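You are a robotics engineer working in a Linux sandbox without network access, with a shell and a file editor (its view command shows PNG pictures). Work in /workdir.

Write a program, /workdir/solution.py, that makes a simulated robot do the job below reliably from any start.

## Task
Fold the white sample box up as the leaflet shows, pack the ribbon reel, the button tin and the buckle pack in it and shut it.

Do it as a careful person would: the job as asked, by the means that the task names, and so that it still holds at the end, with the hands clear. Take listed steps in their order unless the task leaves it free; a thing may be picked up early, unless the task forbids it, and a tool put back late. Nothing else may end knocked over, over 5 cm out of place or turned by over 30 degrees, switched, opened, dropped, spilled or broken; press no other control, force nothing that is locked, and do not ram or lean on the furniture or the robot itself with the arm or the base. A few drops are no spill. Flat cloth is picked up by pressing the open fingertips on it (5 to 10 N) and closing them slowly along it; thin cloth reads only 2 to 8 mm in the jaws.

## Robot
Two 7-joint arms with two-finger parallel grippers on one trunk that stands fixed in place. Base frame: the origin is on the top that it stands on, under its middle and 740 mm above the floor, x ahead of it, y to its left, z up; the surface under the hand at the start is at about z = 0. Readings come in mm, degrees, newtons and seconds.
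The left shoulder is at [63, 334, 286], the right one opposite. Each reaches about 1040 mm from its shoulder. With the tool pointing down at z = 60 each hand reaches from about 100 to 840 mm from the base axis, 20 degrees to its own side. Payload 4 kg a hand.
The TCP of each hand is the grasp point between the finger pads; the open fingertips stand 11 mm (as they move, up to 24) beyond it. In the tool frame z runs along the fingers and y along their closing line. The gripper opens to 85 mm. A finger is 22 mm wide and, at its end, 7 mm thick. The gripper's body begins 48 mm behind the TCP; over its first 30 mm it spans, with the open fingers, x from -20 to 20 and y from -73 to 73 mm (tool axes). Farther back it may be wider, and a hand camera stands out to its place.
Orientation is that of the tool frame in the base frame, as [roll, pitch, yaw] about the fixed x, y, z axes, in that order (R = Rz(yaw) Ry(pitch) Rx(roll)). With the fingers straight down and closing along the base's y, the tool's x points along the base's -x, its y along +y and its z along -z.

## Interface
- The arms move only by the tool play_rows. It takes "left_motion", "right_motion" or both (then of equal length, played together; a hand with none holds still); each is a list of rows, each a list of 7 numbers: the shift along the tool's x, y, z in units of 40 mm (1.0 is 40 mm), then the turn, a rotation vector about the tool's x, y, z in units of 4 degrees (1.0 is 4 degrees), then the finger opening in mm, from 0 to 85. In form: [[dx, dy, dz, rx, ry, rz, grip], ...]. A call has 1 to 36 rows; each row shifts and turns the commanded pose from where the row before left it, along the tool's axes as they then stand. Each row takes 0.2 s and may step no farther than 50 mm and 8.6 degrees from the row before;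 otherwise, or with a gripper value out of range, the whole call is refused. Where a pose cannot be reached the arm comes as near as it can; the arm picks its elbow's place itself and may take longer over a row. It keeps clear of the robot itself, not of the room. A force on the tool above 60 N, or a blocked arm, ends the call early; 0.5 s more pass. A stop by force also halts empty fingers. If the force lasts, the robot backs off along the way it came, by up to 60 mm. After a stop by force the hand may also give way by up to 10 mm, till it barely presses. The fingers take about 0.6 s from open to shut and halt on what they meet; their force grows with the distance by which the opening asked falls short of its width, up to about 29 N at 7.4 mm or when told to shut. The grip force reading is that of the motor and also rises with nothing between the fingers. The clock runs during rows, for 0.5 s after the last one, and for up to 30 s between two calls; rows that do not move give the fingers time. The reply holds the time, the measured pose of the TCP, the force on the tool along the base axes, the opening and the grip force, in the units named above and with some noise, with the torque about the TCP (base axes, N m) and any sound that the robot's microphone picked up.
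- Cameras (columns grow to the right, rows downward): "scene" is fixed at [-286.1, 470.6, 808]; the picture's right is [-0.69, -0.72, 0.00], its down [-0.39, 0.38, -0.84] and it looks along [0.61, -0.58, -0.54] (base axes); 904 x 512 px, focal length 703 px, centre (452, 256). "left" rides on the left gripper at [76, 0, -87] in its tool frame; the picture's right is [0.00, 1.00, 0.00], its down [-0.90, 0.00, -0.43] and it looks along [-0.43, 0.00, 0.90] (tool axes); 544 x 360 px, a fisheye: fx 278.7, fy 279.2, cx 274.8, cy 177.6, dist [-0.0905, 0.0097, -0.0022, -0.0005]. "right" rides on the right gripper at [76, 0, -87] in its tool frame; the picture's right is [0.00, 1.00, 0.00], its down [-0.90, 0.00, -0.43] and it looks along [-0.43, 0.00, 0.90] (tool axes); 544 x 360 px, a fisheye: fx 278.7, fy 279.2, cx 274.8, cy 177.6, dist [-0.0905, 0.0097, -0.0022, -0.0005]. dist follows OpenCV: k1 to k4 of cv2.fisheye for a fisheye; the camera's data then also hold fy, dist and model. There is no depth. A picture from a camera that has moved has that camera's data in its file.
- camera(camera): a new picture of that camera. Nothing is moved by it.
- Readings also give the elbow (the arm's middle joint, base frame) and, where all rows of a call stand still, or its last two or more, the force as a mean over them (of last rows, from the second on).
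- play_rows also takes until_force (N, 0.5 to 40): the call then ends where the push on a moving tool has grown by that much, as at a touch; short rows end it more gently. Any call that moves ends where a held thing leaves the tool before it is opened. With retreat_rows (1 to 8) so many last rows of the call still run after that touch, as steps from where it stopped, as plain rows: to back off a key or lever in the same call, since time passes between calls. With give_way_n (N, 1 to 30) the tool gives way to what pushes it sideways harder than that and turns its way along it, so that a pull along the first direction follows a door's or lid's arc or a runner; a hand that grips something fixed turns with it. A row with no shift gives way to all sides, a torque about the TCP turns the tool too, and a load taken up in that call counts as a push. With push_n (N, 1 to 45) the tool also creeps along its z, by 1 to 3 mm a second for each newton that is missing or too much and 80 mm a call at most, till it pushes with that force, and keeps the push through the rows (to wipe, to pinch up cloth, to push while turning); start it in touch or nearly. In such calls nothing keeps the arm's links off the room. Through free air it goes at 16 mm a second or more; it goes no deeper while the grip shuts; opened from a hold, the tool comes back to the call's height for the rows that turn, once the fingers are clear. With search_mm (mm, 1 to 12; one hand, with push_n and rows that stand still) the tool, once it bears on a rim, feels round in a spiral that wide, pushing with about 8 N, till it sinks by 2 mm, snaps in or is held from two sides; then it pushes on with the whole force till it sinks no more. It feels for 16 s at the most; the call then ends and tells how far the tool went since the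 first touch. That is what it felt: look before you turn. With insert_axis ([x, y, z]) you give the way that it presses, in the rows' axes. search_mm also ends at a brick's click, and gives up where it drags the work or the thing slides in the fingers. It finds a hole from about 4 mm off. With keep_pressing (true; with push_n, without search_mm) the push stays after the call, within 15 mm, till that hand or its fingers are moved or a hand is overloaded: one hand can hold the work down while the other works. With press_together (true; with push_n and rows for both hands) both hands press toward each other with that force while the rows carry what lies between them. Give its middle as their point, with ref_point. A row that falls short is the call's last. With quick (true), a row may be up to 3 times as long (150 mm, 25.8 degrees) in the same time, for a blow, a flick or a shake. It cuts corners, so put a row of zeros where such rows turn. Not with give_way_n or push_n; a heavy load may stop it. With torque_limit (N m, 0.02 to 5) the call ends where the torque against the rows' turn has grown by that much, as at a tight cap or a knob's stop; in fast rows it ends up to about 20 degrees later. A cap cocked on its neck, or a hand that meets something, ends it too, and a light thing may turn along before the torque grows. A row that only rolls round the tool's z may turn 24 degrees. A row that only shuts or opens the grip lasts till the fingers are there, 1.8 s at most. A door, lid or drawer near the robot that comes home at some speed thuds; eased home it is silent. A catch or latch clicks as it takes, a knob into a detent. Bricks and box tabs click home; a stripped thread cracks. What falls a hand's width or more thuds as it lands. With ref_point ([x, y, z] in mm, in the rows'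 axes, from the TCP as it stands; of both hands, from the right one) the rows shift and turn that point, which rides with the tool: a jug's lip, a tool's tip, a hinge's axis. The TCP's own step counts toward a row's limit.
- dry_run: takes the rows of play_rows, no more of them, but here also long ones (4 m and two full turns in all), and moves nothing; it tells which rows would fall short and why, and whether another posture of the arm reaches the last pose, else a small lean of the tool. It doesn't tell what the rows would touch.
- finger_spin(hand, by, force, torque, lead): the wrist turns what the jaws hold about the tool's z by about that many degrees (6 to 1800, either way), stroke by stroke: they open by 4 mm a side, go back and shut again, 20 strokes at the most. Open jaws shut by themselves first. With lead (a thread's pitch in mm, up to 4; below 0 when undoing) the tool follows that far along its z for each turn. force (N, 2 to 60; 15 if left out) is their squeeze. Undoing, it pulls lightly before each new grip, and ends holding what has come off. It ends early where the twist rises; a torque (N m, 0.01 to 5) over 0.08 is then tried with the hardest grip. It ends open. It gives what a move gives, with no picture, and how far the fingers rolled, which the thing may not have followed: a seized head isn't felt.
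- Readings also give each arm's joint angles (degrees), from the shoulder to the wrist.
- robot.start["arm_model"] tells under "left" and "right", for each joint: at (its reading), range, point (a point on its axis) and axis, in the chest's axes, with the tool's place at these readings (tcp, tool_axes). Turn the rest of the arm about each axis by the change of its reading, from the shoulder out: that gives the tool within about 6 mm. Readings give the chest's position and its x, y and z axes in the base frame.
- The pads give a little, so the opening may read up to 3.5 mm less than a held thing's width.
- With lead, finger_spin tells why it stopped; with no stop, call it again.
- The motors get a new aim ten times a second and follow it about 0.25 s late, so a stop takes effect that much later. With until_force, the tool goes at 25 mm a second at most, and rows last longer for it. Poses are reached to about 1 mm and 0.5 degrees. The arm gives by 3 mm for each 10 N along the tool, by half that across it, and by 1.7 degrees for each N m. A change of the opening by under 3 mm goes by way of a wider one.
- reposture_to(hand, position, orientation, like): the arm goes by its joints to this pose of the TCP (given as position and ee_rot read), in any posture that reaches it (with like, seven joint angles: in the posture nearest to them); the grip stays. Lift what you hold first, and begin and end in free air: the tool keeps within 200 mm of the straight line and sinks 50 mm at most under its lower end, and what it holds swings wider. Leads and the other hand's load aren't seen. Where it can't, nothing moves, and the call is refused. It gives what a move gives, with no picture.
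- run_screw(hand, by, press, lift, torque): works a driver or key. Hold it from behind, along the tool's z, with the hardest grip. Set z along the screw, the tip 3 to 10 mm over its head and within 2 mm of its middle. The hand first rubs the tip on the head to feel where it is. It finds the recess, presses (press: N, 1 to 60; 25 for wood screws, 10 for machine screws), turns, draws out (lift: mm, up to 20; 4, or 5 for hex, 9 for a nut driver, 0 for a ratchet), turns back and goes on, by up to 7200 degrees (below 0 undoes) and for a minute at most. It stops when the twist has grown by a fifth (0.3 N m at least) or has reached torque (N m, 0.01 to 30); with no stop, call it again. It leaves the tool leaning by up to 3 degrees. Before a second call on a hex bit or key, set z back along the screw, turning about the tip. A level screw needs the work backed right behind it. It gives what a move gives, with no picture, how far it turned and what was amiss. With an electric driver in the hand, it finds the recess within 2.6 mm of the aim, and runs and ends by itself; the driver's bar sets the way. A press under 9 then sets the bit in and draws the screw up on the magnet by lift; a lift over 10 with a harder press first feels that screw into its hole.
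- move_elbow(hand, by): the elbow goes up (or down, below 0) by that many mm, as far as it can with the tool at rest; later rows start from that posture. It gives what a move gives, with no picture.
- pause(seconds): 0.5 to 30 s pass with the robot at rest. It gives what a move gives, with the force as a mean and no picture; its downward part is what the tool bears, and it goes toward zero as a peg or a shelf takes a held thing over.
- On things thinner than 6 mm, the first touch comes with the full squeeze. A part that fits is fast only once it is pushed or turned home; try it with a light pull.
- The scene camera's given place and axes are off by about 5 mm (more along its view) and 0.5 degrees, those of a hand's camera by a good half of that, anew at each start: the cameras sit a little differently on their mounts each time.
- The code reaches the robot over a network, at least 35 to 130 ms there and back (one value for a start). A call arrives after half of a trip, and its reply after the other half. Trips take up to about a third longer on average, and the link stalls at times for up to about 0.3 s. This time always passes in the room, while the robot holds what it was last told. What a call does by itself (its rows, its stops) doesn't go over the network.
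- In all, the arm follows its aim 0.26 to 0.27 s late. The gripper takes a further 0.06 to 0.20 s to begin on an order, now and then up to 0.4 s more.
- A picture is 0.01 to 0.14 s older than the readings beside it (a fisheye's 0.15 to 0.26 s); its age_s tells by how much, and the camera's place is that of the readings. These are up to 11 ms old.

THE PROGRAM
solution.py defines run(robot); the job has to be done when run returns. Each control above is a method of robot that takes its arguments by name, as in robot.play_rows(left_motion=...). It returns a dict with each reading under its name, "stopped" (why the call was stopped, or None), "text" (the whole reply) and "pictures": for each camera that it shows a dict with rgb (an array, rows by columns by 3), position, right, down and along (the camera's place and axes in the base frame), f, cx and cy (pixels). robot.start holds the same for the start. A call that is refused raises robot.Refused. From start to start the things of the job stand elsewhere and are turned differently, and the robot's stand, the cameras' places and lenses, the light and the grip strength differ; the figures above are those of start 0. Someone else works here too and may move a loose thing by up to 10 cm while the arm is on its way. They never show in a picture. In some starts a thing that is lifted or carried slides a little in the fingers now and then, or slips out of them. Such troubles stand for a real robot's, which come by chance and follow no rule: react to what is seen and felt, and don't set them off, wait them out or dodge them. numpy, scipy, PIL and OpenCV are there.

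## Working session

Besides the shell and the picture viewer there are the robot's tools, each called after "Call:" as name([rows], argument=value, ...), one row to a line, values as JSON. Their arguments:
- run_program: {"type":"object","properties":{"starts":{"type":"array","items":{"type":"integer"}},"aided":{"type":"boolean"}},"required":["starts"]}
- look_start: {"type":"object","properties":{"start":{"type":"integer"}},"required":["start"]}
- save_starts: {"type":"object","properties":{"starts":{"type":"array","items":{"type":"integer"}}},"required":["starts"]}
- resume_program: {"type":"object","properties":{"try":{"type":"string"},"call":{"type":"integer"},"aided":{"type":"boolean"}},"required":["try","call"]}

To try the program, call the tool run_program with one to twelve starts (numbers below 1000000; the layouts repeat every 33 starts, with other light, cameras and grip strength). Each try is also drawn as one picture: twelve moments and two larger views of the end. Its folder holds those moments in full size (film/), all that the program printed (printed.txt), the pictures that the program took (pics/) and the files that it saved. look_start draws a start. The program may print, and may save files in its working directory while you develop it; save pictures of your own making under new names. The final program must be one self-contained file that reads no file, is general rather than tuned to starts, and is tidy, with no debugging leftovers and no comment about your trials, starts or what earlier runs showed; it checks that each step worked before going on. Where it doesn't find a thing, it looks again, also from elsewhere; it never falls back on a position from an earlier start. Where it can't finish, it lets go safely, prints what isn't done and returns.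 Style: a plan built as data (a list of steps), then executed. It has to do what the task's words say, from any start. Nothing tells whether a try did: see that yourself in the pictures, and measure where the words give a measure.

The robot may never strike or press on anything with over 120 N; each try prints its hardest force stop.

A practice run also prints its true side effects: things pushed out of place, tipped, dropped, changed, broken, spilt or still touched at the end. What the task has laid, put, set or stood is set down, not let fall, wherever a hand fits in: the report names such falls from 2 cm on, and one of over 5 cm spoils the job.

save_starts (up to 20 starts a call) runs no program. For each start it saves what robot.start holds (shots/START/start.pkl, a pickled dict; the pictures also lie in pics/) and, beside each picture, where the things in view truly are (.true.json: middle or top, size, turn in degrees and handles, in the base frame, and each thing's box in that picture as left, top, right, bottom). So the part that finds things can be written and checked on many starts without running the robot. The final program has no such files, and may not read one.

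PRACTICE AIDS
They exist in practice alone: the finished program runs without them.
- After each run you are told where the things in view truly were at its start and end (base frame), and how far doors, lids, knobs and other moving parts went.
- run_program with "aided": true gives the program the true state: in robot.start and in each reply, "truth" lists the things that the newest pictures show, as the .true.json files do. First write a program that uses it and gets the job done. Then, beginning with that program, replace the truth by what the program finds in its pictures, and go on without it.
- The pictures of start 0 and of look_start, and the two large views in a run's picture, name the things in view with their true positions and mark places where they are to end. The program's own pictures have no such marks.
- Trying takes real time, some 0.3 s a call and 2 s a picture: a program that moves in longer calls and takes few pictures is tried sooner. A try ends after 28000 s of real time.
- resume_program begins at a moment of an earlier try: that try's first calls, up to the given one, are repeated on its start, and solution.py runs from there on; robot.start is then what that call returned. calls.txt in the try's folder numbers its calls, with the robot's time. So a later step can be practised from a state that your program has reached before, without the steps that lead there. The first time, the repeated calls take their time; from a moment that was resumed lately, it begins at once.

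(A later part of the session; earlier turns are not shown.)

```bash
cd /workdir; cat dev/b_ways.py dev/e_plan.py
```

```text
# ---------------------------------------------------------------- ways to do a stroke

class Way:
    """One way to do a stroke: named runs of poses (p, R, gap) in the box frame, and what speaks against it."""

    def __init__(self, cost, hands=HANDS, pick=None, **runs):
        self.cost, self.hands, self.pick, self.runs = cost, hands, pick, runs
        poses = [pose for run in runs.values() for pose in run[:-1:3] + run[-1:]]
        self.start = poses[0]
        self.P, self.R, gaps = (np.array(column) for column in zip(*poses))
        self.centres = hand_centres(self.P, self.R, gaps)


class Finger:
    """The part of a hand that pushes toward a side: the pad of one finger, or the narrow side of the shut fingers."""

    def __init__(self, toward, roll, back=0, gap=0, side=0, foremost=False):
        self.gap = float(gap)
        self.R = turn(toward * side) @ turn(np.cross(toward, Z) * back) @ downward(bearing(toward) + roll)
        ahead = toward @ self.R
        if roll % 180:
            edge = [(x, (1 if foremost else -1) * np.sign(ahead[1]) * gap / 2, tip_length(gap)) for x in (-11, 11)]
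        else:
            edge = [(11 * np.sign(ahead[0]), y, tip_length(gap)) for y in (-7, 7)]
        edge = np.array(edge) @ self.R.T
        self.reach = edge.mean(0)
        self.reach[2] = edge[:, 2].min()

    def at(self, point):
        return point - self.reach, self.R, self.gap


def lowest_tip(R, gap):
    """How far the fingertips reach below the TCP."""
    return -min((R @ vec(x, y, tip_length(gap)))[2] for x in (-11, 11) for y in (-gap / 2 - 7, gap / 2 + 7))


def clear_of(ways, card, margin=4, skip=0):
    """The ways whose hand, but for its first balls, keeps off these points."""
    tree = cKDTree(card)
    return [w for w in ways if (tree.query(w.centres[:, skip:])[0] - HAND_RADII[skip:]).min() > margin]


def swung(outward, angle):
    return cos(angle) * outward + sin(angle) * Z


def on_panel(crease, outward, angle, radius):
    """A point on the back of a panel that is bent up by angle."""
    return crease + radius * swung(outward, angle) + CARD / 2 * swung(outward, angle - 90)


def hold_ways(points, leans=(0, 12, 24, 36)):
    """Ways to press on the card with the shut fingers."""
    ways = []
    for lean in leans:
        for toward in np.arange(0, 360, 30) if lean else [0]:
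            for roll in np.arange(0, 360, 45):
                R = downward(toward + roll, lean * heading(toward))
                back = lowest_tip(R, 0) * Z - R[:, 2] * vec(24, 24, 0)
                ways += [Way(lean / 20, down=[(p + back - h * R[:, 2], R, 0.0) for h in (40, 0)]) for p in points]
    return ways


def lift_runs(finger, crease, outward, width, arc):
    """Down beside a flat panel's edge, against it, and up with it; arc lists angles and how far to press in at each."""
    foot = crease * vec(1, 1, 0) + width * outward
    return dict(near=[finger.at(foot + 12 * outward + 25 * Z), finger.at(foot + 7 * outward + 4 * Z)],
                lift=[finger.at(crease + (width - by) * swung(outward, a) - CARD / 2 * Z) for a, by in [(0, 0), *arc]])


def fold_ways(name, places, up_to):
    """Ways to lift a flat panel by its edge, to get under it where it has sprung back to, and to bend it over."""
    _, middle, outward, outline = PANELS[name]
    width = ((outline - middle[:2]) @ outward[:2]).max()
    ways = []
    for shift, roll in product(places, (90, -90)):
        crease = middle + CARD / 2 * Z + shift * np.cross(Z, outward)
        wide, narrow = Finger(-outward, roll, 4.5, 60), Finger(-outward, roll, 10, 36)
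        off, *beside = [wide.at(crease + (width + by) * swung(outward, a)) for a, by in ((52, 14), (28, 10), (2, 8))]
        under = [wide.at(crease + (width * cos(a) - 1) * outward + max(width * sin(a) - 15, 1.5) * Z) for a in (22, 33, 46, 60, 80)]
        over = [narrow.at(on_panel(crease, outward, a, width - 11)) for a in np.r_[95:up_to - 4:10, up_to]]
        away = over[-2::-2] + [(over[0][0] + 30 * Z + 10 * outward, *over[0][1:])]
        ways.append(Way(0, **lift_runs(wide, crease, outward, width, [(13, 0.7), (26, 1.3), (39, 2), (52, 2)]),
                        off=[off], beside=beside, under=under, over=over, away=away))
    return ways


def ear_ways(name):
    """Ways to sweep an ear of a standing side round to the inside."""
    side, _, end, _ = PANELS[name]
    outward = PANELS[side][2]
    hinge = (HALF_W - 0.7) * outward + EAR_Y * end
    angles = np.r_[-60:148:15, 148, 123, 98, 80, 65]
    heights = np.r_[np.interp(angles[:-4], (0, 60, 110, 148), (12, 14, 28, 17)), 12, 10, 8, 7]
    ways = []
    for yaw in np.arange(0, 360, 45):
        R = downward(yaw)
        corners = np.array([(x, y, 0) for x in (-11, 11) for y in (-9, 9)]) @ R.T
        sweep = []
        for a, height, radius in zip(angles, heights, np.interp(angles, (60, 105), (45, 38))):
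            lengthwise, ahead = cos(a) * end - sin(a) * outward, -cos(a) * outward - sin(a) * end
            point = hinge + radius * lengthwise - (CARD / 2 + (corners @ ahead).max()) * ahead
            sweep.append((point + (height + 24) * Z, R, 0.0))
        near = [(sweep[0][0] + 8 * outward - 10 * end + h * Z, R, 0.0) for h in (50, 0)]
        ways.append(Way(0, near=near, sweep=sweep[:-4], away=sweep[-4:] + [(sweep[-1][0] + 60 * Z, R, 0.0)]))
    return ways


def front_run(x, roll, points, foremost=True):
    """Poses in which a pad is at points (y, z, lean back, gap) before or behind the front wall."""
    return [Finger(Y, roll, back, gap, foremost=foremost).at(vec(x, y, z)) for y, z, back, gap in points]


def curl_ways():
    """Ways to lift the front wall by its far edge, to stand it up against the ears and to bend its top over them."""
    ways = []
    for x, roll in product((0, -20, 20), (90, -90)):
        def run(back, gap, *points):
            return front_run(x, roll, [(y, z, back, gap) for y, z in points], False)
        ways.append(Way(
            abs(x) / 20, above=run(4.5, 60, (-209, 100)),
            **lift_runs(Finger(Y, roll, 4.5, 60), vec(x, -HALF_D, CARD / 2), -Y, -HALF_D - INNER_END,
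                        [(6, 0.6), (12, 1.2), (19, 1.9), (25, 2.5), (31, 3), (37, 3.5), (44, 2), (50, 0)]),
            down=run(4.5, 60, (-184, 57), (-209, 46), (-209, 130)),
            curl=run(10, 0, (-225, 100), (-215, 6), (-194, 6), (-188, 23), (-179, 40), (-167, 56), (-154, 71), (-138, 83),
                     (-118, 89), (-96, 92), (-72, 91), (-60, 82), (-53, 69), (-50, 55), (-50, 48)),
            away=run(10, 0, (-53, 69), (-72, 93), (-108, 115), (-150, 130))))
    return ways


def lock_ways():
    """Ways to roll the inner wall down between the fingers, to pinch it home by its very edge and to press its
    tabs in.  The runs that lead to the pinch start from a wall that is curled, that has sprung open again, or that stands."""
    ways = []
    for x, roll in product((0, -20, 20), (90, -90)):
        def run(*points, foremost=True):
            return front_run(x, roll, points, foremost)
        ways.append(Way(
            abs(x) / 20,
            curled=run((-150, 115, 10, 50), (-135, 80, 10, 50), (-112, 84, 12, 50), (-94, 87, 15, 50), (-72, 86, 20, 50),
                       (-58, 78, 20, 50), (-49, 68, 20, 50), (-45, 56, 20, 50), (-46, 46, 18, 46), (-49, 36, 14, 42),
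                       (-51, 24, 9, 39)),
            sprung=run((-140, 90, 25, 46), (-128, 40, 25, 46), (-108, 44, 25, 46), (-90, 46, 22, 46), (-88, 44, 8, 42),
                       (-88, 32, 0, 36), (-88, 20, 0, 36), foremost=False),
            standing=run((-53, 80, 0, 36), (-53, 20, 0, 36)),
            down=run((-53, 13, 4, 36), (-53, 2, 2, 36)),
            pinch=run(*[(gap - 89.5, 3, 2, gap) for gap in (30, 24, 18, 12)], (-84, 3, 2, 0)),
            top=[front_run(at, roll, [(-79, 64, 0, 0)])[0] for at in (x, -45, 45)]))
    return ways


BACK_CREASE, LID_HINGE = vec(0, HALF_D, CARD / 2), vec(0, HALF_D, CARD / 2 + WALL)
LID_LENGTH = FLAP_Y - LID_Y


def swing_ways():
    """Ways to take the lid by its flap and to swing it up.  The pull keeps the lid's own crease straight, and
    the hand tilts along so that the flap keeps its bend."""
    ways = []
    for x, yaw, side, most in product((0, -40, 40), (0, 180), (0, -20, 20), (42, 32, 22)):
        def arc(angles, gap, by=np.zeros(3)):
            tilts = turn(np.outer(np.minimum(angles, most), X))
            return [(BACK_CREASE + x * X + (WALL + LID_LENGTH + 1.5) * swung(Y, a) + by + 16 * tilt[:, 2] - 24 * R[:, 2], R, float(gap))
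                    for a, tilt, R in zip(angles, tilts, tilts @ downward(yaw, side * X))]
        ways.append(Way(abs(side) / 20 + (42 - most) / 7, near=arc([0], 60, vec(0, 5, 130)) + arc([0], 60, 5 * Y), grip=arc([0], 0),
                        swing=arc(np.linspace(7, 66, 10), 0), away=arc((55, 45), 0) + arc([45] * 5, 60) + arc([45], 60, 50 * Z)))
    return ways


def push_ways():
    """Ways to get behind the open lid and to push it over.  The back wall has to stand before the lid bends,
    so the hand leans back, raises the lid clear of its own body and goes round the hinge to that wall."""
    ways = []
    for x, side, lean in product((0, -45, 45), (0, -15, 15, -30, 30), (40, 30)):
        def finger(angle):
            return Finger(-Y, 180, np.interp(angle, (10, 50, 100, 140), (10, lean, lean, 10)), side=side)

        def behind(angle, by=-2 * Y):
            end = BACK_CREASE + x * X + (WALL + LID_LENGTH + CARD / 2) * swung(Y, angle)
            return finger(angle).at(end + 25 * unit(finger(angle).R[:, 2] * vec(0, 1, 1)) + by)

        def on_lid(*points, share=1.0):
            return [finger(a).at(on_panel(BACK_CREASE + x * X + WALL * swung(Y, min(share * a, 90)), Y, a, r)) for a, r in points]
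        level = 90 - lean
        up = [behind(a) for a in np.linspace(10, level - 3, 6)]
        up += on_lid((level + 10, 138), (level + 21, 125), (level + 29, 70), (level + 29, 25), share=0.75)
        up += [finger(90).at(on_panel(BACK_CREASE + x * X, Y, a, r)) for a, r in ((48, 64), (32, 56), (32, 42), (50, 42), (70, 42), (90, 42))]
        ways.append(Way(
            (abs(side) + 40 - lean) / 20, near=[behind(10, vec(0, 25, 110)), behind(10, vec(0, 25, 0))], up=up,
            over=on_lid((90, -9), (92, 20), (100, 40), *[(a, 43) for a in (110, 120, 130, 138, 145)]),
            lower=on_lid((152, 44), (158, 45)), tuck=on_lid((163, 46), (167, 46), (171, 46)),
            home=on_lid((176, 46), (181, 46)), front=on_lid((180, 130))))
    return ways


def guide_ways():
    """Ways to hold the box by the top of its front wall, and then to set the fingers' side just beyond that
    wall's inner edge, where it leads the flap in as a shoehorn would."""
    ways = []
    for x, roll, back, side in product((0, -35, 35), (0, 180), (25, 35), (0, -20, 20)):
        R, finger = Finger(Y, roll, back, side=side).R, Finger(Y, roll, 8, side=side)
        hold = vec(x, -83, WALL + CARD + lowest_tip(R, 0)) - R[:, 2] * vec(24, 24, 0)
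        ways.append(Way((back - 25 + abs(side)) / 20, down=[(hold - h * R[:, 2], R, 0.0) for h in (40, 0)],
                        ready=[(hold + by, R, 0.0) for by in (vec(0, -2, 12), vec(0, -30, 25))] + [finger.at(vec(x, -125, 70))],
                        guide=[finger.at(vec(x, y, z)) for y, z in ((-108, 77), (-95, 71), (-84, 65), (-74, 61))]))
    return ways


def grip_way(middle, yaw, lean, gap, cost=0.0, **options):
    """Down round a low thing whose underside is at middle; the tool leans about its closing line."""
    R = downward(yaw, lean * heading(yaw))
    p = middle + 16 * Z
    p = p + R[:, 2] * (middle[2] + 3 + lowest_tip(R, gap - 16) - p[2]) / R[2, 2]
    return Way(cost, down=[(p + 70 * Z, R, float(gap)), (p, R, float(gap))], **options)


def wall_ways(angles):
    """Ways to take the box by a standing wall."""
    ways = []
    for name in ("left side", "right side", "front"):
        _, middle, outward, _ = PANELS[name]
        lengthwise = np.cross(Z, outward)
        for shift, roll, lean in product((0, -45, 45), (0, 180), (0, -25, 25)) if angles.get(name, 0) > 70 else ():
            R = downward(bearing(lengthwise) + roll, lean * lengthwise)
            p = middle - 3.4 * outward * (name == "front") + shift * lengthwise + 28 * Z - 24 * R[:, 2]
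            ways.append(Way(abs(lean) / 25 + abs(shift) / 90, down=[(p + 55 * Z, R, 30.0), (p, R, 30.0)]))
    return ways


# ---------------------------------------------------------------- the plan

class Step:
    """What is done to which part, the ways for the working hand and for the one that holds the box down,
    the creases' angles on the way, the angles afterwards and those that the card may spring back to."""

    def __init__(self, stage, action, name, ways=(), holds=(), through=(), result=(), states=()):
        self.stage, self.action, self.name = stage, action, name
        self.ways, self.holds, self.through, self.result, self.states = ways, holds, through, dict(result), states
        self.swept, self.troubles = np.zeros((0, 3)), 0

    def __str__(self):
        return f"{self.action.replace('_', ' ')}: {self.name}"


def raised(angles, variants=({},)):
    """The card that stands off the table in any of some variants of the creases' angles."""
    card = np.vstack([card_points({**angles, **variant}) for variant in variants])
    return card[card[:, 2] > 8]


def make_plan():
    """The steps in order.  Those of one stage may be taken in any order.  The flap is bent less than the
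    other panels, as it is its spring against the front wall that keeps the lid shut."""
    def holds(*points):
        return hold_ways([vec(x, y, CARD) for x, y in points])

    def bending(name, *angles):
        return [{name: a} for a in angles]

    def square(*names):
        return dict.fromkeys(names, 90)

    floor = holds((0, 0), (0, 50), (0, -50), (-45, 0), (45, 0))
    rear = holds((0, 50), (-40, 50), (40, 50))
    lid = holds((0, 220), (0, 170), (0, 265), (-45, 220), (45, 220))
    ears = [name for name in PANELS if "ear" in name]
    rolling = [dict(front=a, top=15, inner=10) for a in (0, 25, 50, 80)]
    front_states = bending("front", 0, 8, 16, 24, 32, 41, 50, 60) + [square("front", "top", "inner")]
    lid_states = [dict(back=b, lid=l) for b in range(0, 89, 8) for l in range(-8, max(b, 32) + 9, 8)]
    plan = [
        *(Step(1, "fold", f"{s} side", fold_ways(f"{s} side", (0, -40, 40), 161), floor,
               bending(f"{s} side", 30, 60, 90, 115, 140, 165), {f"{s} side": 92, f"{s} front ear": -42, f"{s} back ear": -42})
          for s in HANDS),
        *(Step(2, "tuck_in", ear, ear_ways(ear), floor, bending(ear, -42, 0, 45, 90), {ear: 84}) for ear in ears),
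        Step(3, "curl", "front", curl_ways(), rear, rolling, dict(front=50, top=53, inner=0), front_states),
        Step(4, "lock", "front", lock_ways(), rear, rolling,
             square("front", "top", "inner", "left side", "right side", "left front ear", "right front ear"), front_states),
        *(Step(5, "fold", f"{s} wing", fold_ways(f"{s} wing", (0, -25, 25), 170), lid,
               bending(f"{s} wing", 30, 60, 90, 115, 140, 165), {f"{s} wing": 96}) for s in HANDS),
        Step(5, "fold", "flap", fold_ways("flap", (0, -40, 40), 116), lid, bending("flap", 30, 60, 90, 115), {"flap": 66}),
        Step(6, "swing_up", "back", swing_ways(), holds(*product((0, -45, 45), (-35, -10))),
             bending("back", 17, 34, 51, 68), dict(back=17, lid=0, flap=63), lid_states),
        *(Step(7 + i, "pack", name, states=lid_states) for i, name in enumerate(THINGS)),
        Step(10, "shut", "lid", push_ways(), guide_ways(),
             bending("back", 40, 65) + [dict(back=90, lid=a, flap=68) for a in (0, 20, 35, 52)],
             square("back", "lid", "flap", "left wing", "right wing", "left back ear", "right back ear"), lid_states),
    ]
    for step in plan:
        angles = {name: a for s in plan if s.stage <= step.stage and s is not step for name, a in s.result.items()}
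        if step.through:
            states = np.array([card_points({**angles, **variant}, BORDERS) for variant in step.through])
            step.swept = states[(np.ptp(states, axis=0).max(1) > 5) & (states[..., 2] > 8)]
            if step.action != "shut":
                step.holds = clear_of(step.holds, raised(angles, step.through))
    return plan


# ---------------------------------------------------------------- choosing hands, ways and the box's place

def shortfall(value, wanted):
    """What it costs to have less room than wanted; with none at all it can't be done."""
    return np.where(value > 0, 4 * np.clip(1 - value / wanted, 0, 1) ** 2, np.inf)


def rate(hand, ways, pose, room, skip=0):
    """For a hand and the ways' frame at pose: (cost, way, balls of the arm) of those that can be done, best first."""
    ways = [way for way in ways if hand in way.hands]
    if not ways:
        return []
    sizes = np.array([len(way.P) for way in ways])
    joints, elbow, _ = posture(hand, place(pose, np.vstack([w.P for w in ways])), spin(pose[2]) @ np.vstack([w.R for w in ways]))
    cost = vec(*[w.cost for w in ways]) + shortfall(np.minimum.reduceat(joints, sizes.cumsum() - sizes), 30)
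    live = np.isfinite(cost)
    if not live.any():
        return []
    ways, elbow, sizes = [w for w, ok in zip(ways, live) if ok], elbow[live.repeat(sizes)], sizes[live]
    balls = arm_centres(hand, place(pose, np.vstack([w.centres for w in ways])), elbow)
    footing = np.where(balls[:, :2, 2] < 21, room.on_table(balls[:, :2]) + 5, np.inf).min(1)
    margins = np.minimum(room.clearance(balls, skip), footing) - 10
    cost = cost[live] + shortfall(np.minimum.reduceat(margins, sizes.cumsum() - sizes), 30)
    rated = zip(cost, ways, np.split(balls, sizes.cumsum()[:-1]))
    return sorted((entry for entry in rated if np.isfinite(entry[0])), key=lambda entry: entry[0])


def choose(step, pose, room, held=None, roughly=False):
    """The cheapest (cost, working hand, way, hold) for a step; held = (hand, hold) costs less, as it is there."""
    best = (np.inf, None, None, None)
    if (room.look_up(room.space, place(pose, step.swept)) < 4).any():
        return best
    for hand in HANDS:
        strokes = rate(hand, step.ways, pose, room)[:4 if roughly else None]
        if not strokes or strokes[0][0] >= best[0]:
            continue
        if not step.holds:
            best = (strokes[0][0], hand, strokes[0][1], None)
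            continue
        holds = rate(other(hand), step.holds[::len(step.holds) // 90 + 1 if roughly else 1], pose, room)
        if held and held[0] != hand and held[1] in step.holds:
            holds += [(-3, hold, balls) for _, hold, balls in rate(held[0], [held[1]], pose, room)]
        hold_costs, hold_balls = vec(*[h[0] for h in holds]), np.array([h[2][-1] for h in holds])
        for cost, way, balls in strokes:
            hopeful = np.flatnonzero(cost + hold_costs < best[0])
            for some in np.array_split(hopeful, len(hopeful) // 20 + 1):
                some = some[cost + hold_costs[some] < best[0]]
                if len(some):
                    total = cost + hold_costs[some] + shortfall(ball_gap(hold_balls[some], ARM_RADII, balls, ARM_RADII) - 25, 30)
                    if total.min() < best[0]:
                        best = (total.min(), hand, way, holds[some[total.argmin()]][1])
    return best


def worth(steps, pose, room):
    """What is gained with the box at pose: by the next steps that can be done there, and a little by later ones."""
    gain, last_stage = 0.0, np.inf
    for step in steps:
        if step.stage > last_stage and gain == 0:
            break
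        cost = choose(step, pose, room, roughly=True)[0]
        gain += max(GAIN - cost, 0) * (1 if step.stage <= last_stage else 0.3)
        if cost >= GAIN:
            last_stage = min(last_stage, step.stage)
    return gain


GAIN = 10.0
GRID_STEP, GRID_CELLS = vec(20, 20, 5), np.array([26, 26, 36])
BORNE = np.c_[np.vstack([oblong(150, 130), [(0, 150)]]), np.zeros(5)]


def slides(pose, angles, room, turning):
    """The poses that the box can be slid to, the effort of each and the index of the pose before it."""
    cells = GRID_CELLS * (1, 1, turning)
    shape = 2 * cells + 1
    poses = pose + (np.indices(shape).reshape(3, -1).T - cells) * GRID_STEP
    start = len(poses) // 2
    card = np.vstack([np.unique(np.round(card_points(angles, BORDERS) / 3) * 3, axis=0), np.c_[oblong(70, 70), [10] * 4]])
    margin = room.on_table(place_each(poses, BORNE)).min(1)
    for some in np.array_split(np.r_[start, np.flatnonzero(margin > 0)], 40):
        margin[some] = np.minimum(margin[some], room.card_clearance(poses[some], card))
    away = np.linalg.norm((poses - pose) / GRID_STEP, axis=1)
    free = margin > np.minimum(8, margin[start] - 3 + 2 * away)
    effort = 1 + 4 * np.clip(1 - margin / 35, 0, 2) ** 2
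    index = np.pad(np.where(free, np.arange(len(poses)), -1).reshape(shape), 1, constant_values=-1)
    graph = sparse.csr_matrix((len(poses), len(poses)))
    for move in list(product((-1, 0, 1), repeat=3))[:13]:
        a, b = index.ravel(), np.roll(index, move, (0, 1, 2)).ravel()
        a, b = a[(a >= 0) & (b >= 0)], b[(a >= 0) & (b >= 0)]
        graph += sparse.csr_matrix(((effort[a] + effort[b]) / 2 * np.linalg.norm(move), (a, b)), graph.shape)
    return poses, *dijkstra(graph, directed=False, indices=start, return_predecessors=True)


def best_slide(steps, pose, angles, room, random):
    """The legs by which to slide the box to the best place for the next steps; or None, if it is best left.
    With no wall to take it by, it is dragged just so far that one can be put up."""
    grips = wall_ways(angles)
    poses, effort, before = slides(pose, angles, room, bool(grips))
    within = np.flatnonzero(np.isfinite(effort))
    tree, values = cKDTree(poses[within] / GRID_STEP), {}

    def value(at, bother):
        gain = worth(steps, at, room) if grips else max(worth([step], at, room) for step in steps[:2])
        return gain - bother if gain > 0 else -np.inf

    def weigh(nodes):
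        values.update({n: value(poses[n], 4 + effort[n] / 12 if grips else 1 + effort[n] / 3) for n in set(nodes) - set(values)})

    def best_nodes(count):
        return sorted(values, key=values.get, reverse=True)[:count]

    likely = 1 / (effort[within] + 10)
    for _ in range(4):
        weigh(random.choice(within, 300, p=likely / likely.sum()))
        if np.isfinite(max(values.values())):
            break
    for spread in (4, 3, 2, 1.5, 1):
        around = poses[best_nodes(5)].repeat(7, 0) / GRID_STEP
        weigh(within[tree.query(around + spread * random.normal(size=around.shape))[1]])
    staying = value(pose, 0)
    grips = grips or hold_ways([vec(x, y, CARD) for x, y in product((0, -40, 40), (70, 30, 0))], (0, 12))
    for node in best_nodes(25):
        path = [node]
        while before[path[-1]] >= 0:
            path.append(before[path[-1]])
        path = poses[path[::-1]]
        path[1:-1] = (path[:-2] + 2 * path[1:-1] + path[2:]) / 4
        legs = values[node] > staying and cut_up(path, grips, angles, room)
        if legs:
            return legs
    return None


def cut_up(path, grips, angles, room):
    """Cuts a path of the box into legs (hand, grip, poses of the box), each as long as one grip lasts."""
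    grips = clear_of(grips, card_points(angles), 3, 6)
    costs = {}
    for hand, grip in product(HANDS, grips):
        P, R = place_each(path, grip.P[-1:])[:, 0], spin(path[:, 2]) @ grip.R[-1]
        joints, elbow, _ = posture(hand, P, R)
        margin = room.clearance(arm_centres(hand, place_each(path, grip.centres[-1]), elbow)) - 10
        costs[hand, grip] = grip.cost + shortfall(joints - 8, 30) + shortfall(margin, 30)
    legs, at = [], 0
    while at < len(path) - 1:
        def gain(key):
            worst = np.maximum.accumulate(costs[key][at:])
            gains = np.arange(len(worst)) + 5 * (np.arange(len(worst)) == len(worst) - 1) - 2 * worst
            return gains[1:].max(), at + 1 + gains[1:].argmax()
        key = max(costs, key=gain)
        value, end = gain(key)
        if not np.isfinite(value):
            return None
        legs.append((*key, path[at:end + 1]))
        at = end
    return legs


SLOTS = {"ribbon reel": vec(-44, -9, CARD), "button tin": vec(44, -9, CARD), "buckle pack": vec(0, 40, CARD)}


def carry_ways(name, thing, base, around, card, room):
    """Ways to set a thing down in the box, each with a way to pick it up, in its own frame, at the same lean.
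    around are points of the base frame and card points of the box frame to keep clear of."""
    half = THINGS[name].max(0)
    round_ = len(THINGS[name]) > 4
    ways = []
    for hand, lean, across in product(HANDS, (0, -18, 18, -34, 34), (0,) if round_ else (0, 1)):
        gap = min(2 * half[across] + 24, 85)
        yaws = np.arange(0, 360, 15) if round_ else vec(90, 270) + 90 * across
        picks = [grip_way(base * Z, yaw, lean, gap, abs(lean) / 12 + 2.5 * across) for yaw in yaws]
        for cost, pick, _ in rate(hand, clear_of(picks, unplace(thing, around), 2), thing, room, 6)[:1]:
            ways += [grip_way(SLOTS[name], yaw, lean, 2 * half[across] + 10, cost + abs(sin(yaw)) * round_, hands=[hand], pick=pick)
                     for yaw in (np.arange(0, 360, 45) if round_ else vec(0, 180) + 90 * across)]
    return clear_of(ways, card, 2)


def thing_points(name, pose, base):
    outline = THINGS[name]
    rim = np.vstack([along([*a, 0], [*b, 0], 6) for a, b in zip(outline, np.roll(outline, -1, 0))])
    return place(pose, np.vstack([rim + (base + h) * Z for h in (6, THING_HEIGHT)]))
```

```bash
cd /workdir; cat dev/f_job.py
```

```text
# ---------------------------------------------------------------- the job

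class Moved(Exception):
    """Something is not where it was; the step has to be thought over."""


def posed(frame, run, by=np.zeros(3)):
    """Poses of a frame that lies on the table, in the base frame."""
    return [(place(frame, p) + by, spin(frame[2]) @ R, gap) for p, R, gap in run]


def way_start(frame, way):
    return posed(frame, [way.start])[0]


class Job:
    def __init__(self, robot):
        self.arms, self.sight, self.room = Arms(robot), Sight(), None
        self.angles, self.loose, self.packed, self.fallen = {}, {}, {}, set()
        self.held, self.tried, self.origin, self.placed, self.states = None, None, None, False, ()

    @property
    def box(self):
        return self.sight.box

    def run_of(self, way, *names, by=np.zeros(3)):
        return posed(self.box, [pose for name in names for pose in way.runs[name]], by)

    def toward(self, direction):
        return spin(self.box[2]) @ direction

    def obstacles(self, but=None):
        """Points of the card and of the trimmings that lie about."""
        return np.vstack([place(self.box, card_points(self.angles))]
                         + [thing_points(name, *where) for name, where in self.loose.items() if name != but])

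    # ------------------------------------------------------------ looking

    def views(self, cameras=CAMERAS):
        time.sleep(0.4)
        return [View(camera, self.arms.picture(camera), self.arms.balls()) for camera in cameras]

    def look_round(self, radius, height, rolls):
        """Views from high up, all round each hand."""
        arms, views = self.arms, []
        for hand in HANDS:
            here = arms.chart(hand)
            up = np.r_[here[:2], max(here[2], 690), here[3:]]
            arms.play(hand, arms.thin_out(hand, [here, up, vec(here[0], radius, height, 0, 0, here[5])]))
        for hand in HANDS:
            for roll in rolls if arms.chart(hand)[5] < 0 else rolls[::-1]:
                arms.play(hand, arms.thin_out(hand, [arms.chart(hand), np.r_[arms.chart(hand)[:5], roll]]))
                views += self.views([hand])
        return views + self.views(["scene"])

    def survey(self):
        """Finds the table and what is on it."""
        sight, views = self.sight, []
        for look in ((380, 750, (-120, 0, 120)), (420, 690, (-160, -60, 60, 160))):
            views += self.look_round(*look)
            sight.learn_table_colour(views)
            table, table_score = sight.find_table(views)
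            blank, blank_score = sight.find_blank(views, table)
            sight.expect_box(blank, 10)
            sight.fit(views)
            leaflet, leaflet_score = sight.find_leaflet(views, table)
            things = {name: sight.find_thing(views, name, table, 750, BOARD_HEIGHT) for name in THINGS}
            if table_score > 0.25 and min(blank_score, leaflet_score) > 0.6 and min(s for _, s in things.values()) > 0.35:
                break
        else:
            raise Trouble("the box, the leaflet or a trimming is not to be seen")
        table[2] += 180 * (cos(leaflet[2] - table[2]) < 0)
        board, _ = sight.find_board(views, np.mean([pose for pose, _ in things.values()], 0))
        self.room = sight.room = Room(table, leaflet, board, sight.find_clutter(views, table, leaflet, board))
        self.loose = {name: (pose, BOARD_HEIGHT) for name, (pose, _) in things.items()}

    def expect(self, pose, doubt, angles):
        self.sight.expect_box(pose, doubt)
        for name, angle in angles.items():
            self.sight.expect_angle(name, angle, 12 if angle < -20 else 4)

    def fit(self, views, doubt):
        """Fits the box and its springy creases to the views.  Gives how well it fits, and the creases' angles."""
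        sight = self.sight
        angles = self.angles | sight.likeliest(views, self.states)
        self.expect(self.box, doubt, angles)
        share, count = sight.fit(views)
        return share * (count > 30), angles

    def recognise(self, views, doubt, span):
        """Fits the box where it should be and, unless that fits very well, within span of there.  A poorer fit
        will do where the box seems not to have moved; with none, all stays as it was."""
        sight, fits = self.sight, []
        self.expect(self.box, doubt, self.angles)
        state, spread = sight.state.copy(), sight.spread.copy()
        for reach in (0, 15, span):
            if reach:
                sight.search(views, reach)
            share, angles = self.fit(views, 5 if reach else doubt)
            stayed = np.linalg.norm((self.box - state[:3]) * vec(1, 1, 3)) < 2 * doubt
            fits.append((share + 0.03 * (not reach), share > (0.4 if stayed else 0.52), angles, sight.state, sight.spread))
            sight.state, sight.spread = state.copy(), spread.copy()
            if share > 0.72:
                break
        _, enough, *estimate = max(fits, key=lambda fit: fit[0])
        if enough:
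            self.angles, sight.state, sight.spread = estimate
        return enough

    def locate(self, doubt=4):
        """Measures where the box is from where the hands are."""
        if not self.recognise(self.views(), doubt, 30 if self.held else 120):
            raise Trouble("the box is not to be seen as it should be")

    def confirm(self):
        """Looks at the box once more before a hand goes down to it."""
        before = self.box
        self.locate()
        if np.linalg.norm((self.box - before) * vec(1, 1, 4)) > 18:
            raise Moved

    def check(self, step, felt, views=None):
        """Looks whether the card stands as the step should leave it.  If it was felt to bend, less will do."""
        views, undone = views or self.views(), {name: self.angles.get(name, 0) for name in step.result}
        if self.sight.favours(views, step.result, undone) < (-0.5 if felt else 0.1):
            raise Trouble(f"the {step.name} has not stayed where it should")
        self.angles.update(step.result)
        self.recognise(views, 4, 30)

    def overview(self, middle):
        """Views of a place from both hands, held high over it as far as they get there."""
        self.let_go()
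        views = []
        for hand in HANDS:
            self.park(hand, facing=middle)
            views += self.views([hand])
        return views + self.views(["scene"])

    def find_box(self):
        for span in (120, 120, 300):
            if self.recognise(self.overview(self.box), 8, span):
                return

    def find_thing(self, name, views, span):
        """Measures anew where a trimming lies and tells whether it was seen.  One that fell may lie upside down."""
        for by_colour in (True, False) if name in self.fallen else (True,):
            pose, base = self.loose[name]
            for _ in range(2):
                pose, score = self.sight.find_thing(views, name, pose, span, base, by_colour)
                assumed, base = base, self.ground_at(pose)
                if score < 0.35 or base == assumed:
                    break
            if score >= 0.35:
                self.loose[name] = pose, base
                return True
        return False

    def ground_at(self, pose):
        point = pose * vec(1, 1, 0)
        if oblong_distance(BOARD, unplace(self.room.board, point)) < 0:
            return BOARD_HEIGHT
        return CARD if oblong_distance(PANELS["floor"][3], unplace(self.box, point)) < 0 else 0.0

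    # ------------------------------------------------------------ getting about

    def go(self, hand, p, R, gap, margin=22):
        """Brings a hand to a pose through free air."""
        arms = self.arms
        route = arms.route(hand, p, R, gap, self.room, self.obstacles(arms.carried), margin)
        if route is None and not (self.held and self.held[0] != hand):
            self.park(other(hand), arm_balls(hand, [(p, R, gap)]))
            route = arms.route(hand, p, R, gap, self.room, self.obstacles(arms.carried), margin)
        if route is None:
            raise Trouble(f"there is no free path for the {hand} hand")
        if not arms.travel(hand, [(*pose, gap) for pose in route]):
            raise Trouble(f"the {hand} hand was stopped on its way")
        arms.reach(hand, p, R, 3)

    def hover(self, hand, pose, up=90, margin=22):
        """Brings a hand as far above a pose as it gets with ease, for its camera to look."""
        p, R, gap = pose
        others = self.arms.centres(other(hand))
        ways = [Way((up - h) / 25, at=[(p + h * Z, R, gap)]) for h in np.linspace(0, up, 4)]
        free = [way.start for _, way, balls in rate(hand, ways, np.zeros(3), self.room)
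                if ball_gap(balls, ARM_RADII, others, ARM_RADII)[0] > 25]
        self.go(hand, *(free[0] if free else pose), margin)

    def park(self, hand, keep_off=np.zeros((0, 3)), facing=None):
        """Takes a hand up, out of the way of the other arm and of these balls, or to where it sees a place."""
        arms = self.arms
        here = arms.chart(hand)
        rolls = [np.clip(here[5], -120, 120)] if facing is None else (-135, -45, 45, 135)
        C = np.array(list(product(range(-160, 161, 10), (300, 380, 460, 540), (610, 700), [0], [0], rolls)))
        P, R = from_chart(hand, C)
        joints, elbow, _ = posture(hand, P, R)
        balls = arm_centres(hand, hand_centres(P, R, arms.gap[hand]), elbow)
        others = np.vstack([arms.centres(other(hand))[0], keep_off.reshape(-1, 3)])
        cost = (np.linalg.norm((C - here) * CHART_SCALE, axis=1) / 200 + shortfall(joints, 30)
                + shortfall(self.room.clearance(balls) - 25, 40) + 3 * shortfall(ball_gap(balls, ARM_RADII, others, ARM_RADII) - 30, 110))
        if facing is not None:
            cost += np.linalg.norm((P - 170 * R[:, :, 0] - facing)[:, :2], axis=1) / 25 + arms.random.uniform(0, 3, len(C))
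        for i in np.argsort(cost)[:8]:
            route = np.isfinite(cost[i]) and arms.route(hand, P[i], R[i], arms.gap[hand], self.room, self.obstacles())
            if route and arms.travel(hand, route):
                return

    def make_room(self, hand, poses, also=np.zeros((0, 3))):
        """Parks the other hand if it is where this one has to go, or where the box will pass."""
        balls, others = arm_balls(hand, poses), self.arms.centres(other(hand))
        if ball_gap(others, ARM_RADII, balls, ARM_RADII)[0] < 60 or len(also) and ball_gap(others, ARM_RADII, also, [0])[0] < 40:
            self.park(other(hand), balls)

    def let_go(self):
        """The pressing hand aims well below the table, so it rises straight until it is free."""
        if self.held:
            hand, self.held = self.held[0], None
            p, R = self.arms.pose(hand)
            self.arms.shift(hand, 38 * Z)
            self.arms.play(hand, [(p - 45 * R[:, 2], R)])

    def come_down(self, hand, way):
        """Puts the shut fingers on the card."""
        self.hover(hand, way_start(self.box, way), 60)
        self.confirm()
        above, (p, R, _) = self.run_of(way, "down")
        self.arms.move(hand, [above])
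        self.arms.reach(hand, p + 12 * Z, R, 1.5)
        if not self.arms.touch(hand, -20 * Z) or abs(self.arms.pose(hand)[0][2] - p[2]) > 6:
            raise Trouble("the card is not felt where it should be")
        self.held = hand, way

    def hold(self, hand, way, force):
        """Presses the card down and keeps it so."""
        arms = self.arms
        if self.held == (hand, way):
            return
        self.let_go()
        self.make_room(hand, self.run_of(way, "down"))
        self.come_down(hand, way)
        for force in (force, 0.75 * force, 0.55 * force):
            blocked = arms.stay(hand, 4, push=-force * Z, keep_pressing=True)
            for _ in range(3):
                aside = arms.force(hand) * vec(1, 1, 0)
                if not blocked and np.linalg.norm(aside) > 2.5:
                    blocked = arms.shift(hand, 0.6 * aside, push=-force * Z, keep_pressing=True)
            if not blocked:
                return
            way.cost += 1
        raise Trouble("the box can't be held down")

    def begin(self, step, force=38):
        """Picks the hands and a way, holds the box down and brings the working hand to the way's start."""
        _, hand, way, hold = choose(step, self.box, self.room, self.held)
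        self.tried = hold
        self.hold(other(hand), hold, force)
        self.hover(hand, way_start(self.box, way))
        self.confirm()
        self.tried = way
        if not self.arms.can_follow(hand, self.run_of(way, *way.runs)):
            raise Trouble(f"the {hand} hand would fall short")
        self.arms.move(hand, [way_start(self.box, way)])
        return hand, way

    # ------------------------------------------------------------ sliding the box

    def slide(self, legs):
        arms = self.arms
        self.let_go()
        for hand, grip, path in legs:
            swept = place_each(path, raised(self.angles)[::5]).reshape(-1, 3)
            self.make_room(hand, [posed(pose, grip.runs["down"])[k] for pose in path for k in (0, 1)], swept)
            if grip.start[2] == 0:
                self.drag(hand, grip, path)
                return
            self.hover(hand, way_start(self.box, grip))
            self.confirm()
            above, at = self.run_of(grip, "down")
            arms.reach(hand, *above[:2], 1.5)
            if arms.play(hand, [at], until_force=5):
                raise Trouble("the fingers don't get round the wall")
            if not 0.8 < arms.close(hand) < 16:
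                raise Trouble("the wall is not in the fingers")
            fading = np.clip(1 - np.arange(len(path)) / min(4, len(path) - 1), 0, 1)
            path = path + fading[:, None] * (self.box - path[0])
            for part in np.array_split(path[1:], len(path) // 12 + 1):
                poses = [(*posed(pose, grip.runs["down"])[1][:2], 0) for pose in part]
                stopped = arms.play(hand, poses)
                p, R = arms.pose(hand)
                yaw = part[-1, 2] + wrap(bearing((R @ grip.R[-1].T)[:, 0]) - part[-1, 2])
                self.sight.expect_box(p * vec(1, 1, 0) - spin(yaw) @ grip.P[-1] * vec(1, 1, 0) + yaw * Z, 5)
                if stopped or np.linalg.norm(arms.force(hand)[:2]) > 10:
                    raise Trouble("the box catches on something")
            arms.set_gap(hand, 30)
            arms.shift(hand, 60 * Z)
            self.locate(6)

    def drag(self, hand, grip, path):
        """Moves the flat blank by pressing on it; it follows the finger by about three quarters."""
        self.come_down(hand, grip)
        self.arms.stay(hand, 3, push=-22 * Z)
        for move in np.diff(path, axis=0):
            self.arms.shift(hand, move / 0.77, step=10, push=-22 * Z)
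        self.let_go()
        self.sight.expect_box(self.box + path[-1] - path[0], 10)
        self.find_box()

    def next_step(self, todo):
        """The easiest of the steps that are due; where none is easy, the box is slid to a better place."""
        for step in todo:
            if step.action == "pack" and not step.ways:
                self.plan_packing(step, todo)
        for _ in range(4):
            due = [step for step in todo if step.stage == todo[0].stage]
            costs = [choose(step, self.box, self.room, self.held)[0] + 2 * step.troubles for step in due]
            step, walls = due[int(np.argmin(costs))], bool(wall_ways(self.angles))
            cost = min(costs) - 2 * step.troubles
            if walls and not self.placed:
                cost = max(choose(later, self.box, self.room, roughly=True)[0] for later in todo)
            self.placed = walls
            if cost < (5 if walls else 8):
                return step
            legs = best_slide(todo, self.box, self.angles, self.room, self.arms.random)
            if legs:
                self.slide(legs)
            elif np.isfinite(min(costs)):
                return step
        raise Trouble("the hands can't get at the box")

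    # ------------------------------------------------------------ folding

    def lift_edge(self, hand, way, inward, force):
        """Presses a fingertip against a flat panel's edge and slowly carries it up by friction.  Gives how far
        off its expected place the edge was."""
        arms, inward = self.arms, self.toward(inward)
        arms.reach(hand, *self.run_of(way, "near")[-1][:2])
        arms.touch(hand, -7 * Z, 2)
        arms.shift(hand, 12 * inward - 1.2 * Z, step=5)
        for _ in range(5):
            felt = arms.force(hand)
            missing = force + felt @ inward
            if missing < 2.5 and felt[2] > 1.5:
                break
            arms.shift(hand, min(missing / 2, 5) * inward + np.clip(felt[2] - 4, -3, 6) / 3.3 * Z)
        off = arms.pose(hand)[0] - self.run_of(way, "lift")[0][0]
        arms.move(hand, self.run_of(way, "lift", by=off + 1.5 * Z)[1:], step=3)
        return off * vec(1, 1, 0)

    def let_set(self, hand, way, step, seconds=3):
        """Keeps a crease bent until it has set, then lets it spring back and looks at it."""
        felt = np.linalg.norm(self.arms.pause(hand, seconds)) > 1
        self.arms.move(hand, self.run_of(way, "away"))
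        self.check(step, felt)

    def fold(self, step):
        """Bends a panel well past upright, as it springs back."""
        hand, way = self.begin(step)
        off = self.lift_edge(hand, way, -PANELS[step.name][2], 14)
        self.arms.pause(hand, 2)
        for run in ("off", "beside"):
            self.arms.move(hand, self.run_of(way, run))
        self.arms.move(hand, self.run_of(way, "under", by=off / 2) + self.run_of(way, "over"))
        self.arms.move(hand, self.run_of(way, "over")[-1:])
        self.let_set(hand, way, step, 4)

    def tuck_in(self, step):
        arms = self.arms
        hand, way = self.begin(step)
        arms.move(hand, self.run_of(way, "near", "sweep"))
        felt = np.linalg.norm(arms.pause(hand, 3)[:2]) > 0.28
        arms.move(hand, self.run_of(way, "away"))
        self.check(step, felt)

    def curl(self, step):
        """Bends the front wall's lower crease first and its top one next, so that the inner one won't take all the bend."""
        arms = self.arms
        hand, way = self.begin(step)
        for force in (14, 9, 15, 9):
            if self.angles.get("front", 0) < 12:
                self.lift_edge(hand, way, Y, force)
                self.angles["front"] = 17 * (np.linalg.norm(arms.pause(hand, 3)) > 1)
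                arms.move(hand, self.run_of(way, "down"))
                self.locate()
        if self.angles["front"] < 12:
            raise Trouble("the front wall's edge keeps slipping off the finger")
        arms.move(hand, self.run_of(way, "curl")[:1] * 3 + self.run_of(way, "curl"))
        self.let_set(hand, way, step, 4)

    def lock(self, step):
        """Rolls the inner wall over the ears and presses it home till its two tabs click into the floor."""
        arms = self.arms
        hand, way = self.begin(step)
        arms.clicks = 0
        state = "standing" if self.angles["front"] > 80 else "sprung" if self.angles["inner"] else "curled"
        stopped = arms.play(hand, self.run_of(way, state, "down"), until_force=28)
        self.angles["inner"] = 0 if stopped and state == "sprung" else 35
        if stopped or arms.play(hand, self.run_of(way, "pinch"), step=4) or arms.close(hand) > 28:
            raise Trouble("the inner wall does not go down")
        for _ in range(4):
            if arms.reply[hand + "_finger_gap"] > 11.5:
                arms.shift(hand, self.toward(-6 * Y), step=2)
        if arms.reply[hand + "_finger_gap"] > 13:
            raise Trouble("the inner wall does not go home")
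        arms.set_gap(hand, 30)
        arms.shift(hand, 50 * Z)
        for pose in self.run_of(way, "top"):
            arms.move(hand, [pose] * 3)
            arms.touch(hand, -15 * Z, 3)
            arms.stay(hand, 8, push=-22 * Z)
            arms.shift(hand, 20 * Z)
            if arms.clicks > 1:
                break
        arms.shift(hand, 40 * Z)
        self.check(step, arms.clicks > 0)

    def swing_up(self, step):
        """Bends the back wall up, with the lid."""
        arms = self.arms
        hand, way = self.begin(step, 22)
        arms.move(hand, self.run_of(way, "near"))
        arms.move(hand, self.run_of(way, "grip") * 2)
        if not 0.8 < arms.close(hand) < 8:
            raise Trouble("the lid's flap is not in the fingers")
        arms.move(hand, self.run_of(way, "swing"))
        self.let_set(hand, way, step)

    def shut(self, step):
        """One hand pushes the lid over near its hinge; the other one holds the box and leads the flap in."""
        arms = self.arms
        hand, way = self.begin(step, 20)
        arms.move(hand, self.run_of(way, "near", "up"), step=25)
        if arms.force(other(hand))[2] < 6:
            raise Trouble("the box has slipped from under the holding hand")
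        arms.move(hand, self.run_of(way, "over"))
        self.angles.update(back=50, lid=50)
        (helper, guide), self.held = self.held, None
        arms.move(helper, self.run_of(guide, "ready"))
        arms.move(hand, self.run_of(way, "lower"))
        arms.move(helper, self.run_of(guide, "guide"))
        for pose in self.run_of(way, "tuck"):
            arms.play(hand, [pose], until_force=10)
        arms.move(helper, self.run_of(guide, "ready")[-1:])
        for pose in self.run_of(way, "home"):
            arms.play(hand, [pose], until_force=10)
        arms.pause(hand, 5)
        arms.shift(hand, 40 * Z)
        self.make_room(hand, self.run_of(way, "front"))
        p, R, _ = self.run_of(way, "front")[0]
        arms.move(hand, [(p + 40 * Z, R)])
        arms.touch(hand, -46 * Z, 2)
        proud = arms.pose(hand)[0][2] - p[2]
        arms.shift(hand, 50 * Z)
        if proud > 4:
            raise Trouble("the lid has not gone home")
        self.check(step, False, self.overview(self.box))

    # ------------------------------------------------------------ packing

    def plan_packing(self, step, todo):
        """The ways to pack a thing, with the box and the other things as they will be by then."""
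        earlier = [s for s in todo if s.stage < step.stage]
        angles = self.angles | {name: a for s in earlier for name, a in s.result.items()}
        packed = self.packed | {s.name: np.r_[SLOTS[s.name][:2], 90] for s in earlier if s.name in SLOTS}
        card = np.vstack([raised(angles)] + [thing_points(name, pose, CARD) for name, pose in packed.items()])
        around = [thing_points(name, *where) for name, where in self.loose.items() if name != step.name and name not in packed]
        around = np.vstack([*around, place(self.box, raised(self.angles)) if not earlier else [-1000 * Z]])
        step.ways = carry_ways(step.name, *self.loose[step.name], around, card, self.room)

    def pick_up(self, hand, name, pick):
        arms = self.arms
        before = self.loose[name][0]
        self.make_room(hand, posed(before, pick.runs["down"]))
        self.hover(hand, way_start(before, pick), 30)
        if not self.find_thing(name, self.views([hand]), 130):
            raise Trouble(f"the {name} is not where it was")
        pose = self.loose[name][0]
        pose[2] = before[2] + (pose[2] - before[2] + 90) % 180 - 90
        if np.linalg.norm((pose - before) * vec(1, 1, 1.5)) > 15:
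            raise Moved
        above, (p, R, _) = run = posed(pose, pick.runs["down"])
        arms.move(hand, [above])
        arms.reach(hand, p + 28 * Z, R)
        if arms.play(hand, [(p, R)], until_force=4) and arms.pose(hand)[0][2] > p[2] + 4:
            raise Trouble(f"the fingers don't get round the {name}")
        if min(abs(2 * THINGS[name].max(0) - 1.5 - arms.close(hand))) > 5:
            raise Trouble(f"the {name} is not in the fingers")
        arms.carried, self.origin = name, (hand, run)
        arms.shift(hand, 75 * Z, step=25)

    def feel_load(self, hand):
        """Makes sure that the hand still has what it picked up."""
        arms, name = self.arms, self.arms.carried
        if name and arms.reply[hand + "_finger_gap"] < 30:
            arms.carried, below = None, arms.pose(hand)[0] * vec(1, 1, 0)
            self.loose[name] = below, self.ground_at(below)
            self.fallen.add(name)
            raise Trouble(f"the {name} slipped from the fingers")

    def carry_over(self, hand, run):
        self.feel_load(hand)
        self.make_room(hand, run)
        try:
            self.hover(hand, (*run[0][:2], 0.0), 30, 40)
        finally:
            self.feel_load(hand)

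    def set_down(self, hand, run):
        """Lets go of what a hand carries only once it is felt to rest."""
        arms = self.arms
        above, (p, R, gap) = run
        try:
            arms.move(hand, [above[:2]])
            arms.reach(hand, p + 22 * Z, R, 1.5)
            if not arms.touch(hand, -30 * Z, 2):
                raise Trouble(f"the {arms.carried} does not come to rest")
        finally:
            self.feel_load(hand)
        arms.set_gap(hand, gap)
        arms.carried = None
        arms.shift(hand, 90 * Z, step=25)

    def seek(self, name):
        """Looks for a thing from higher up, in ever wider bounds."""
        for span in (150, 400, 800):
            if self.find_thing(name, self.overview(self.loose[name][0]), span):
                return
        raise Trouble(f"the {name} is not to be seen")

    def pack(self, step):
        name = step.name
        self.let_go()
        _, hand, way, _ = choose(step, self.box, self.room)
        step.ways = ()
        self.pick_up(hand, name, way.pick)
        self.carry_over(hand, self.run_of(way, "down"))
        self.locate()
        self.set_down(hand, self.run_of(way, "down"))
        self.loose[name] = np.r_[place(self.box, SLOTS[name])[:2], self.box[2] + 90], CARD
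        self.find_thing(name, self.views([hand]), 60)
        if not self.count_as_packed(name):
            raise Trouble(f"the {name} is not in the box")

    def count_as_packed(self, name):
        """Takes a thing off the list of loose ones, if it lies in the box."""
        if name in self.loose and self.loose[name][1] == CARD:
            pose, _ = self.loose.pop(name)
            self.packed[name] = np.r_[unplace(self.box, pose * vec(1, 1, 0))[:2], pose[2] - self.box[2]]
        return name in self.packed

    # ------------------------------------------------------------ the whole

    def release(self):
        """Puts back what a hand carries, and takes both hands off the box."""
        arms = self.arms
        if arms.carried:
            self.carry_over(*self.origin)
            self.set_down(*self.origin)
        for hand in HANDS:
            if self.held and self.held[0] == hand:
                continue
            if arms.reply[hand + "_finger_gap"] > arms.gap[hand] + 0.8:
                arms.set_gap(hand, min(arms.reply[hand + "_finger_gap"] + 20, 85))
            arms.shift(hand, np.clip(110 - arms.pose(hand)[0][2], 0, 80) * Z)
        self.let_go()

    def start_afresh(self, step):
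        self.release()
        self.find_box()
        if step.name in self.loose:
            step.ways = ()
            self.seek(step.name)

    def work_through(self, todo):
        """Takes the steps off the list as they get done."""
        self.survey()
        setbacks, upset = 0, None
        while todo:
            step, self.tried = todo[0], None
            try:
                if upset:
                    self.start_afresh(upset)
                step = self.next_step(todo)
                self.states = step.states
                getattr(self, step.action)(step)
                todo.remove(step)
                upset = None
            except (Moved, Trouble) as trouble:
                setbacks, upset = setbacks + 1, step
                step.troubles += isinstance(trouble, Trouble)
                if self.tried and isinstance(trouble, Trouble):
                    self.tried.cost += 1.5
                if step.troubles > 2 and self.count_as_packed(step.name):
                    print(f"The {step.name} fell over the box and is left as it lies: {trouble}.")
                    todo.remove(step)
                elif step.troubles > 5 or setbacks > 30:
                    raise Trouble(str(trouble) or "things keep moving")

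    def withdraw(self):
        if self.room:
            self.release()
            for hand in HANDS:
                self.park(hand)


def run(robot):
    job, todo = Job(robot), make_plan()
    try:
        job.work_through(todo)
        print("The box is folded, packed and shut.")
    except (Trouble, robot.Refused) as trouble:
        print(f"Stopped: {trouble}.  Not done: {', '.join(map(str, todo))}.")
    try:
        job.withdraw()
    except (Trouble, robot.Refused) as trouble:
        print(f"The hands are not clear: {trouble}.")
```

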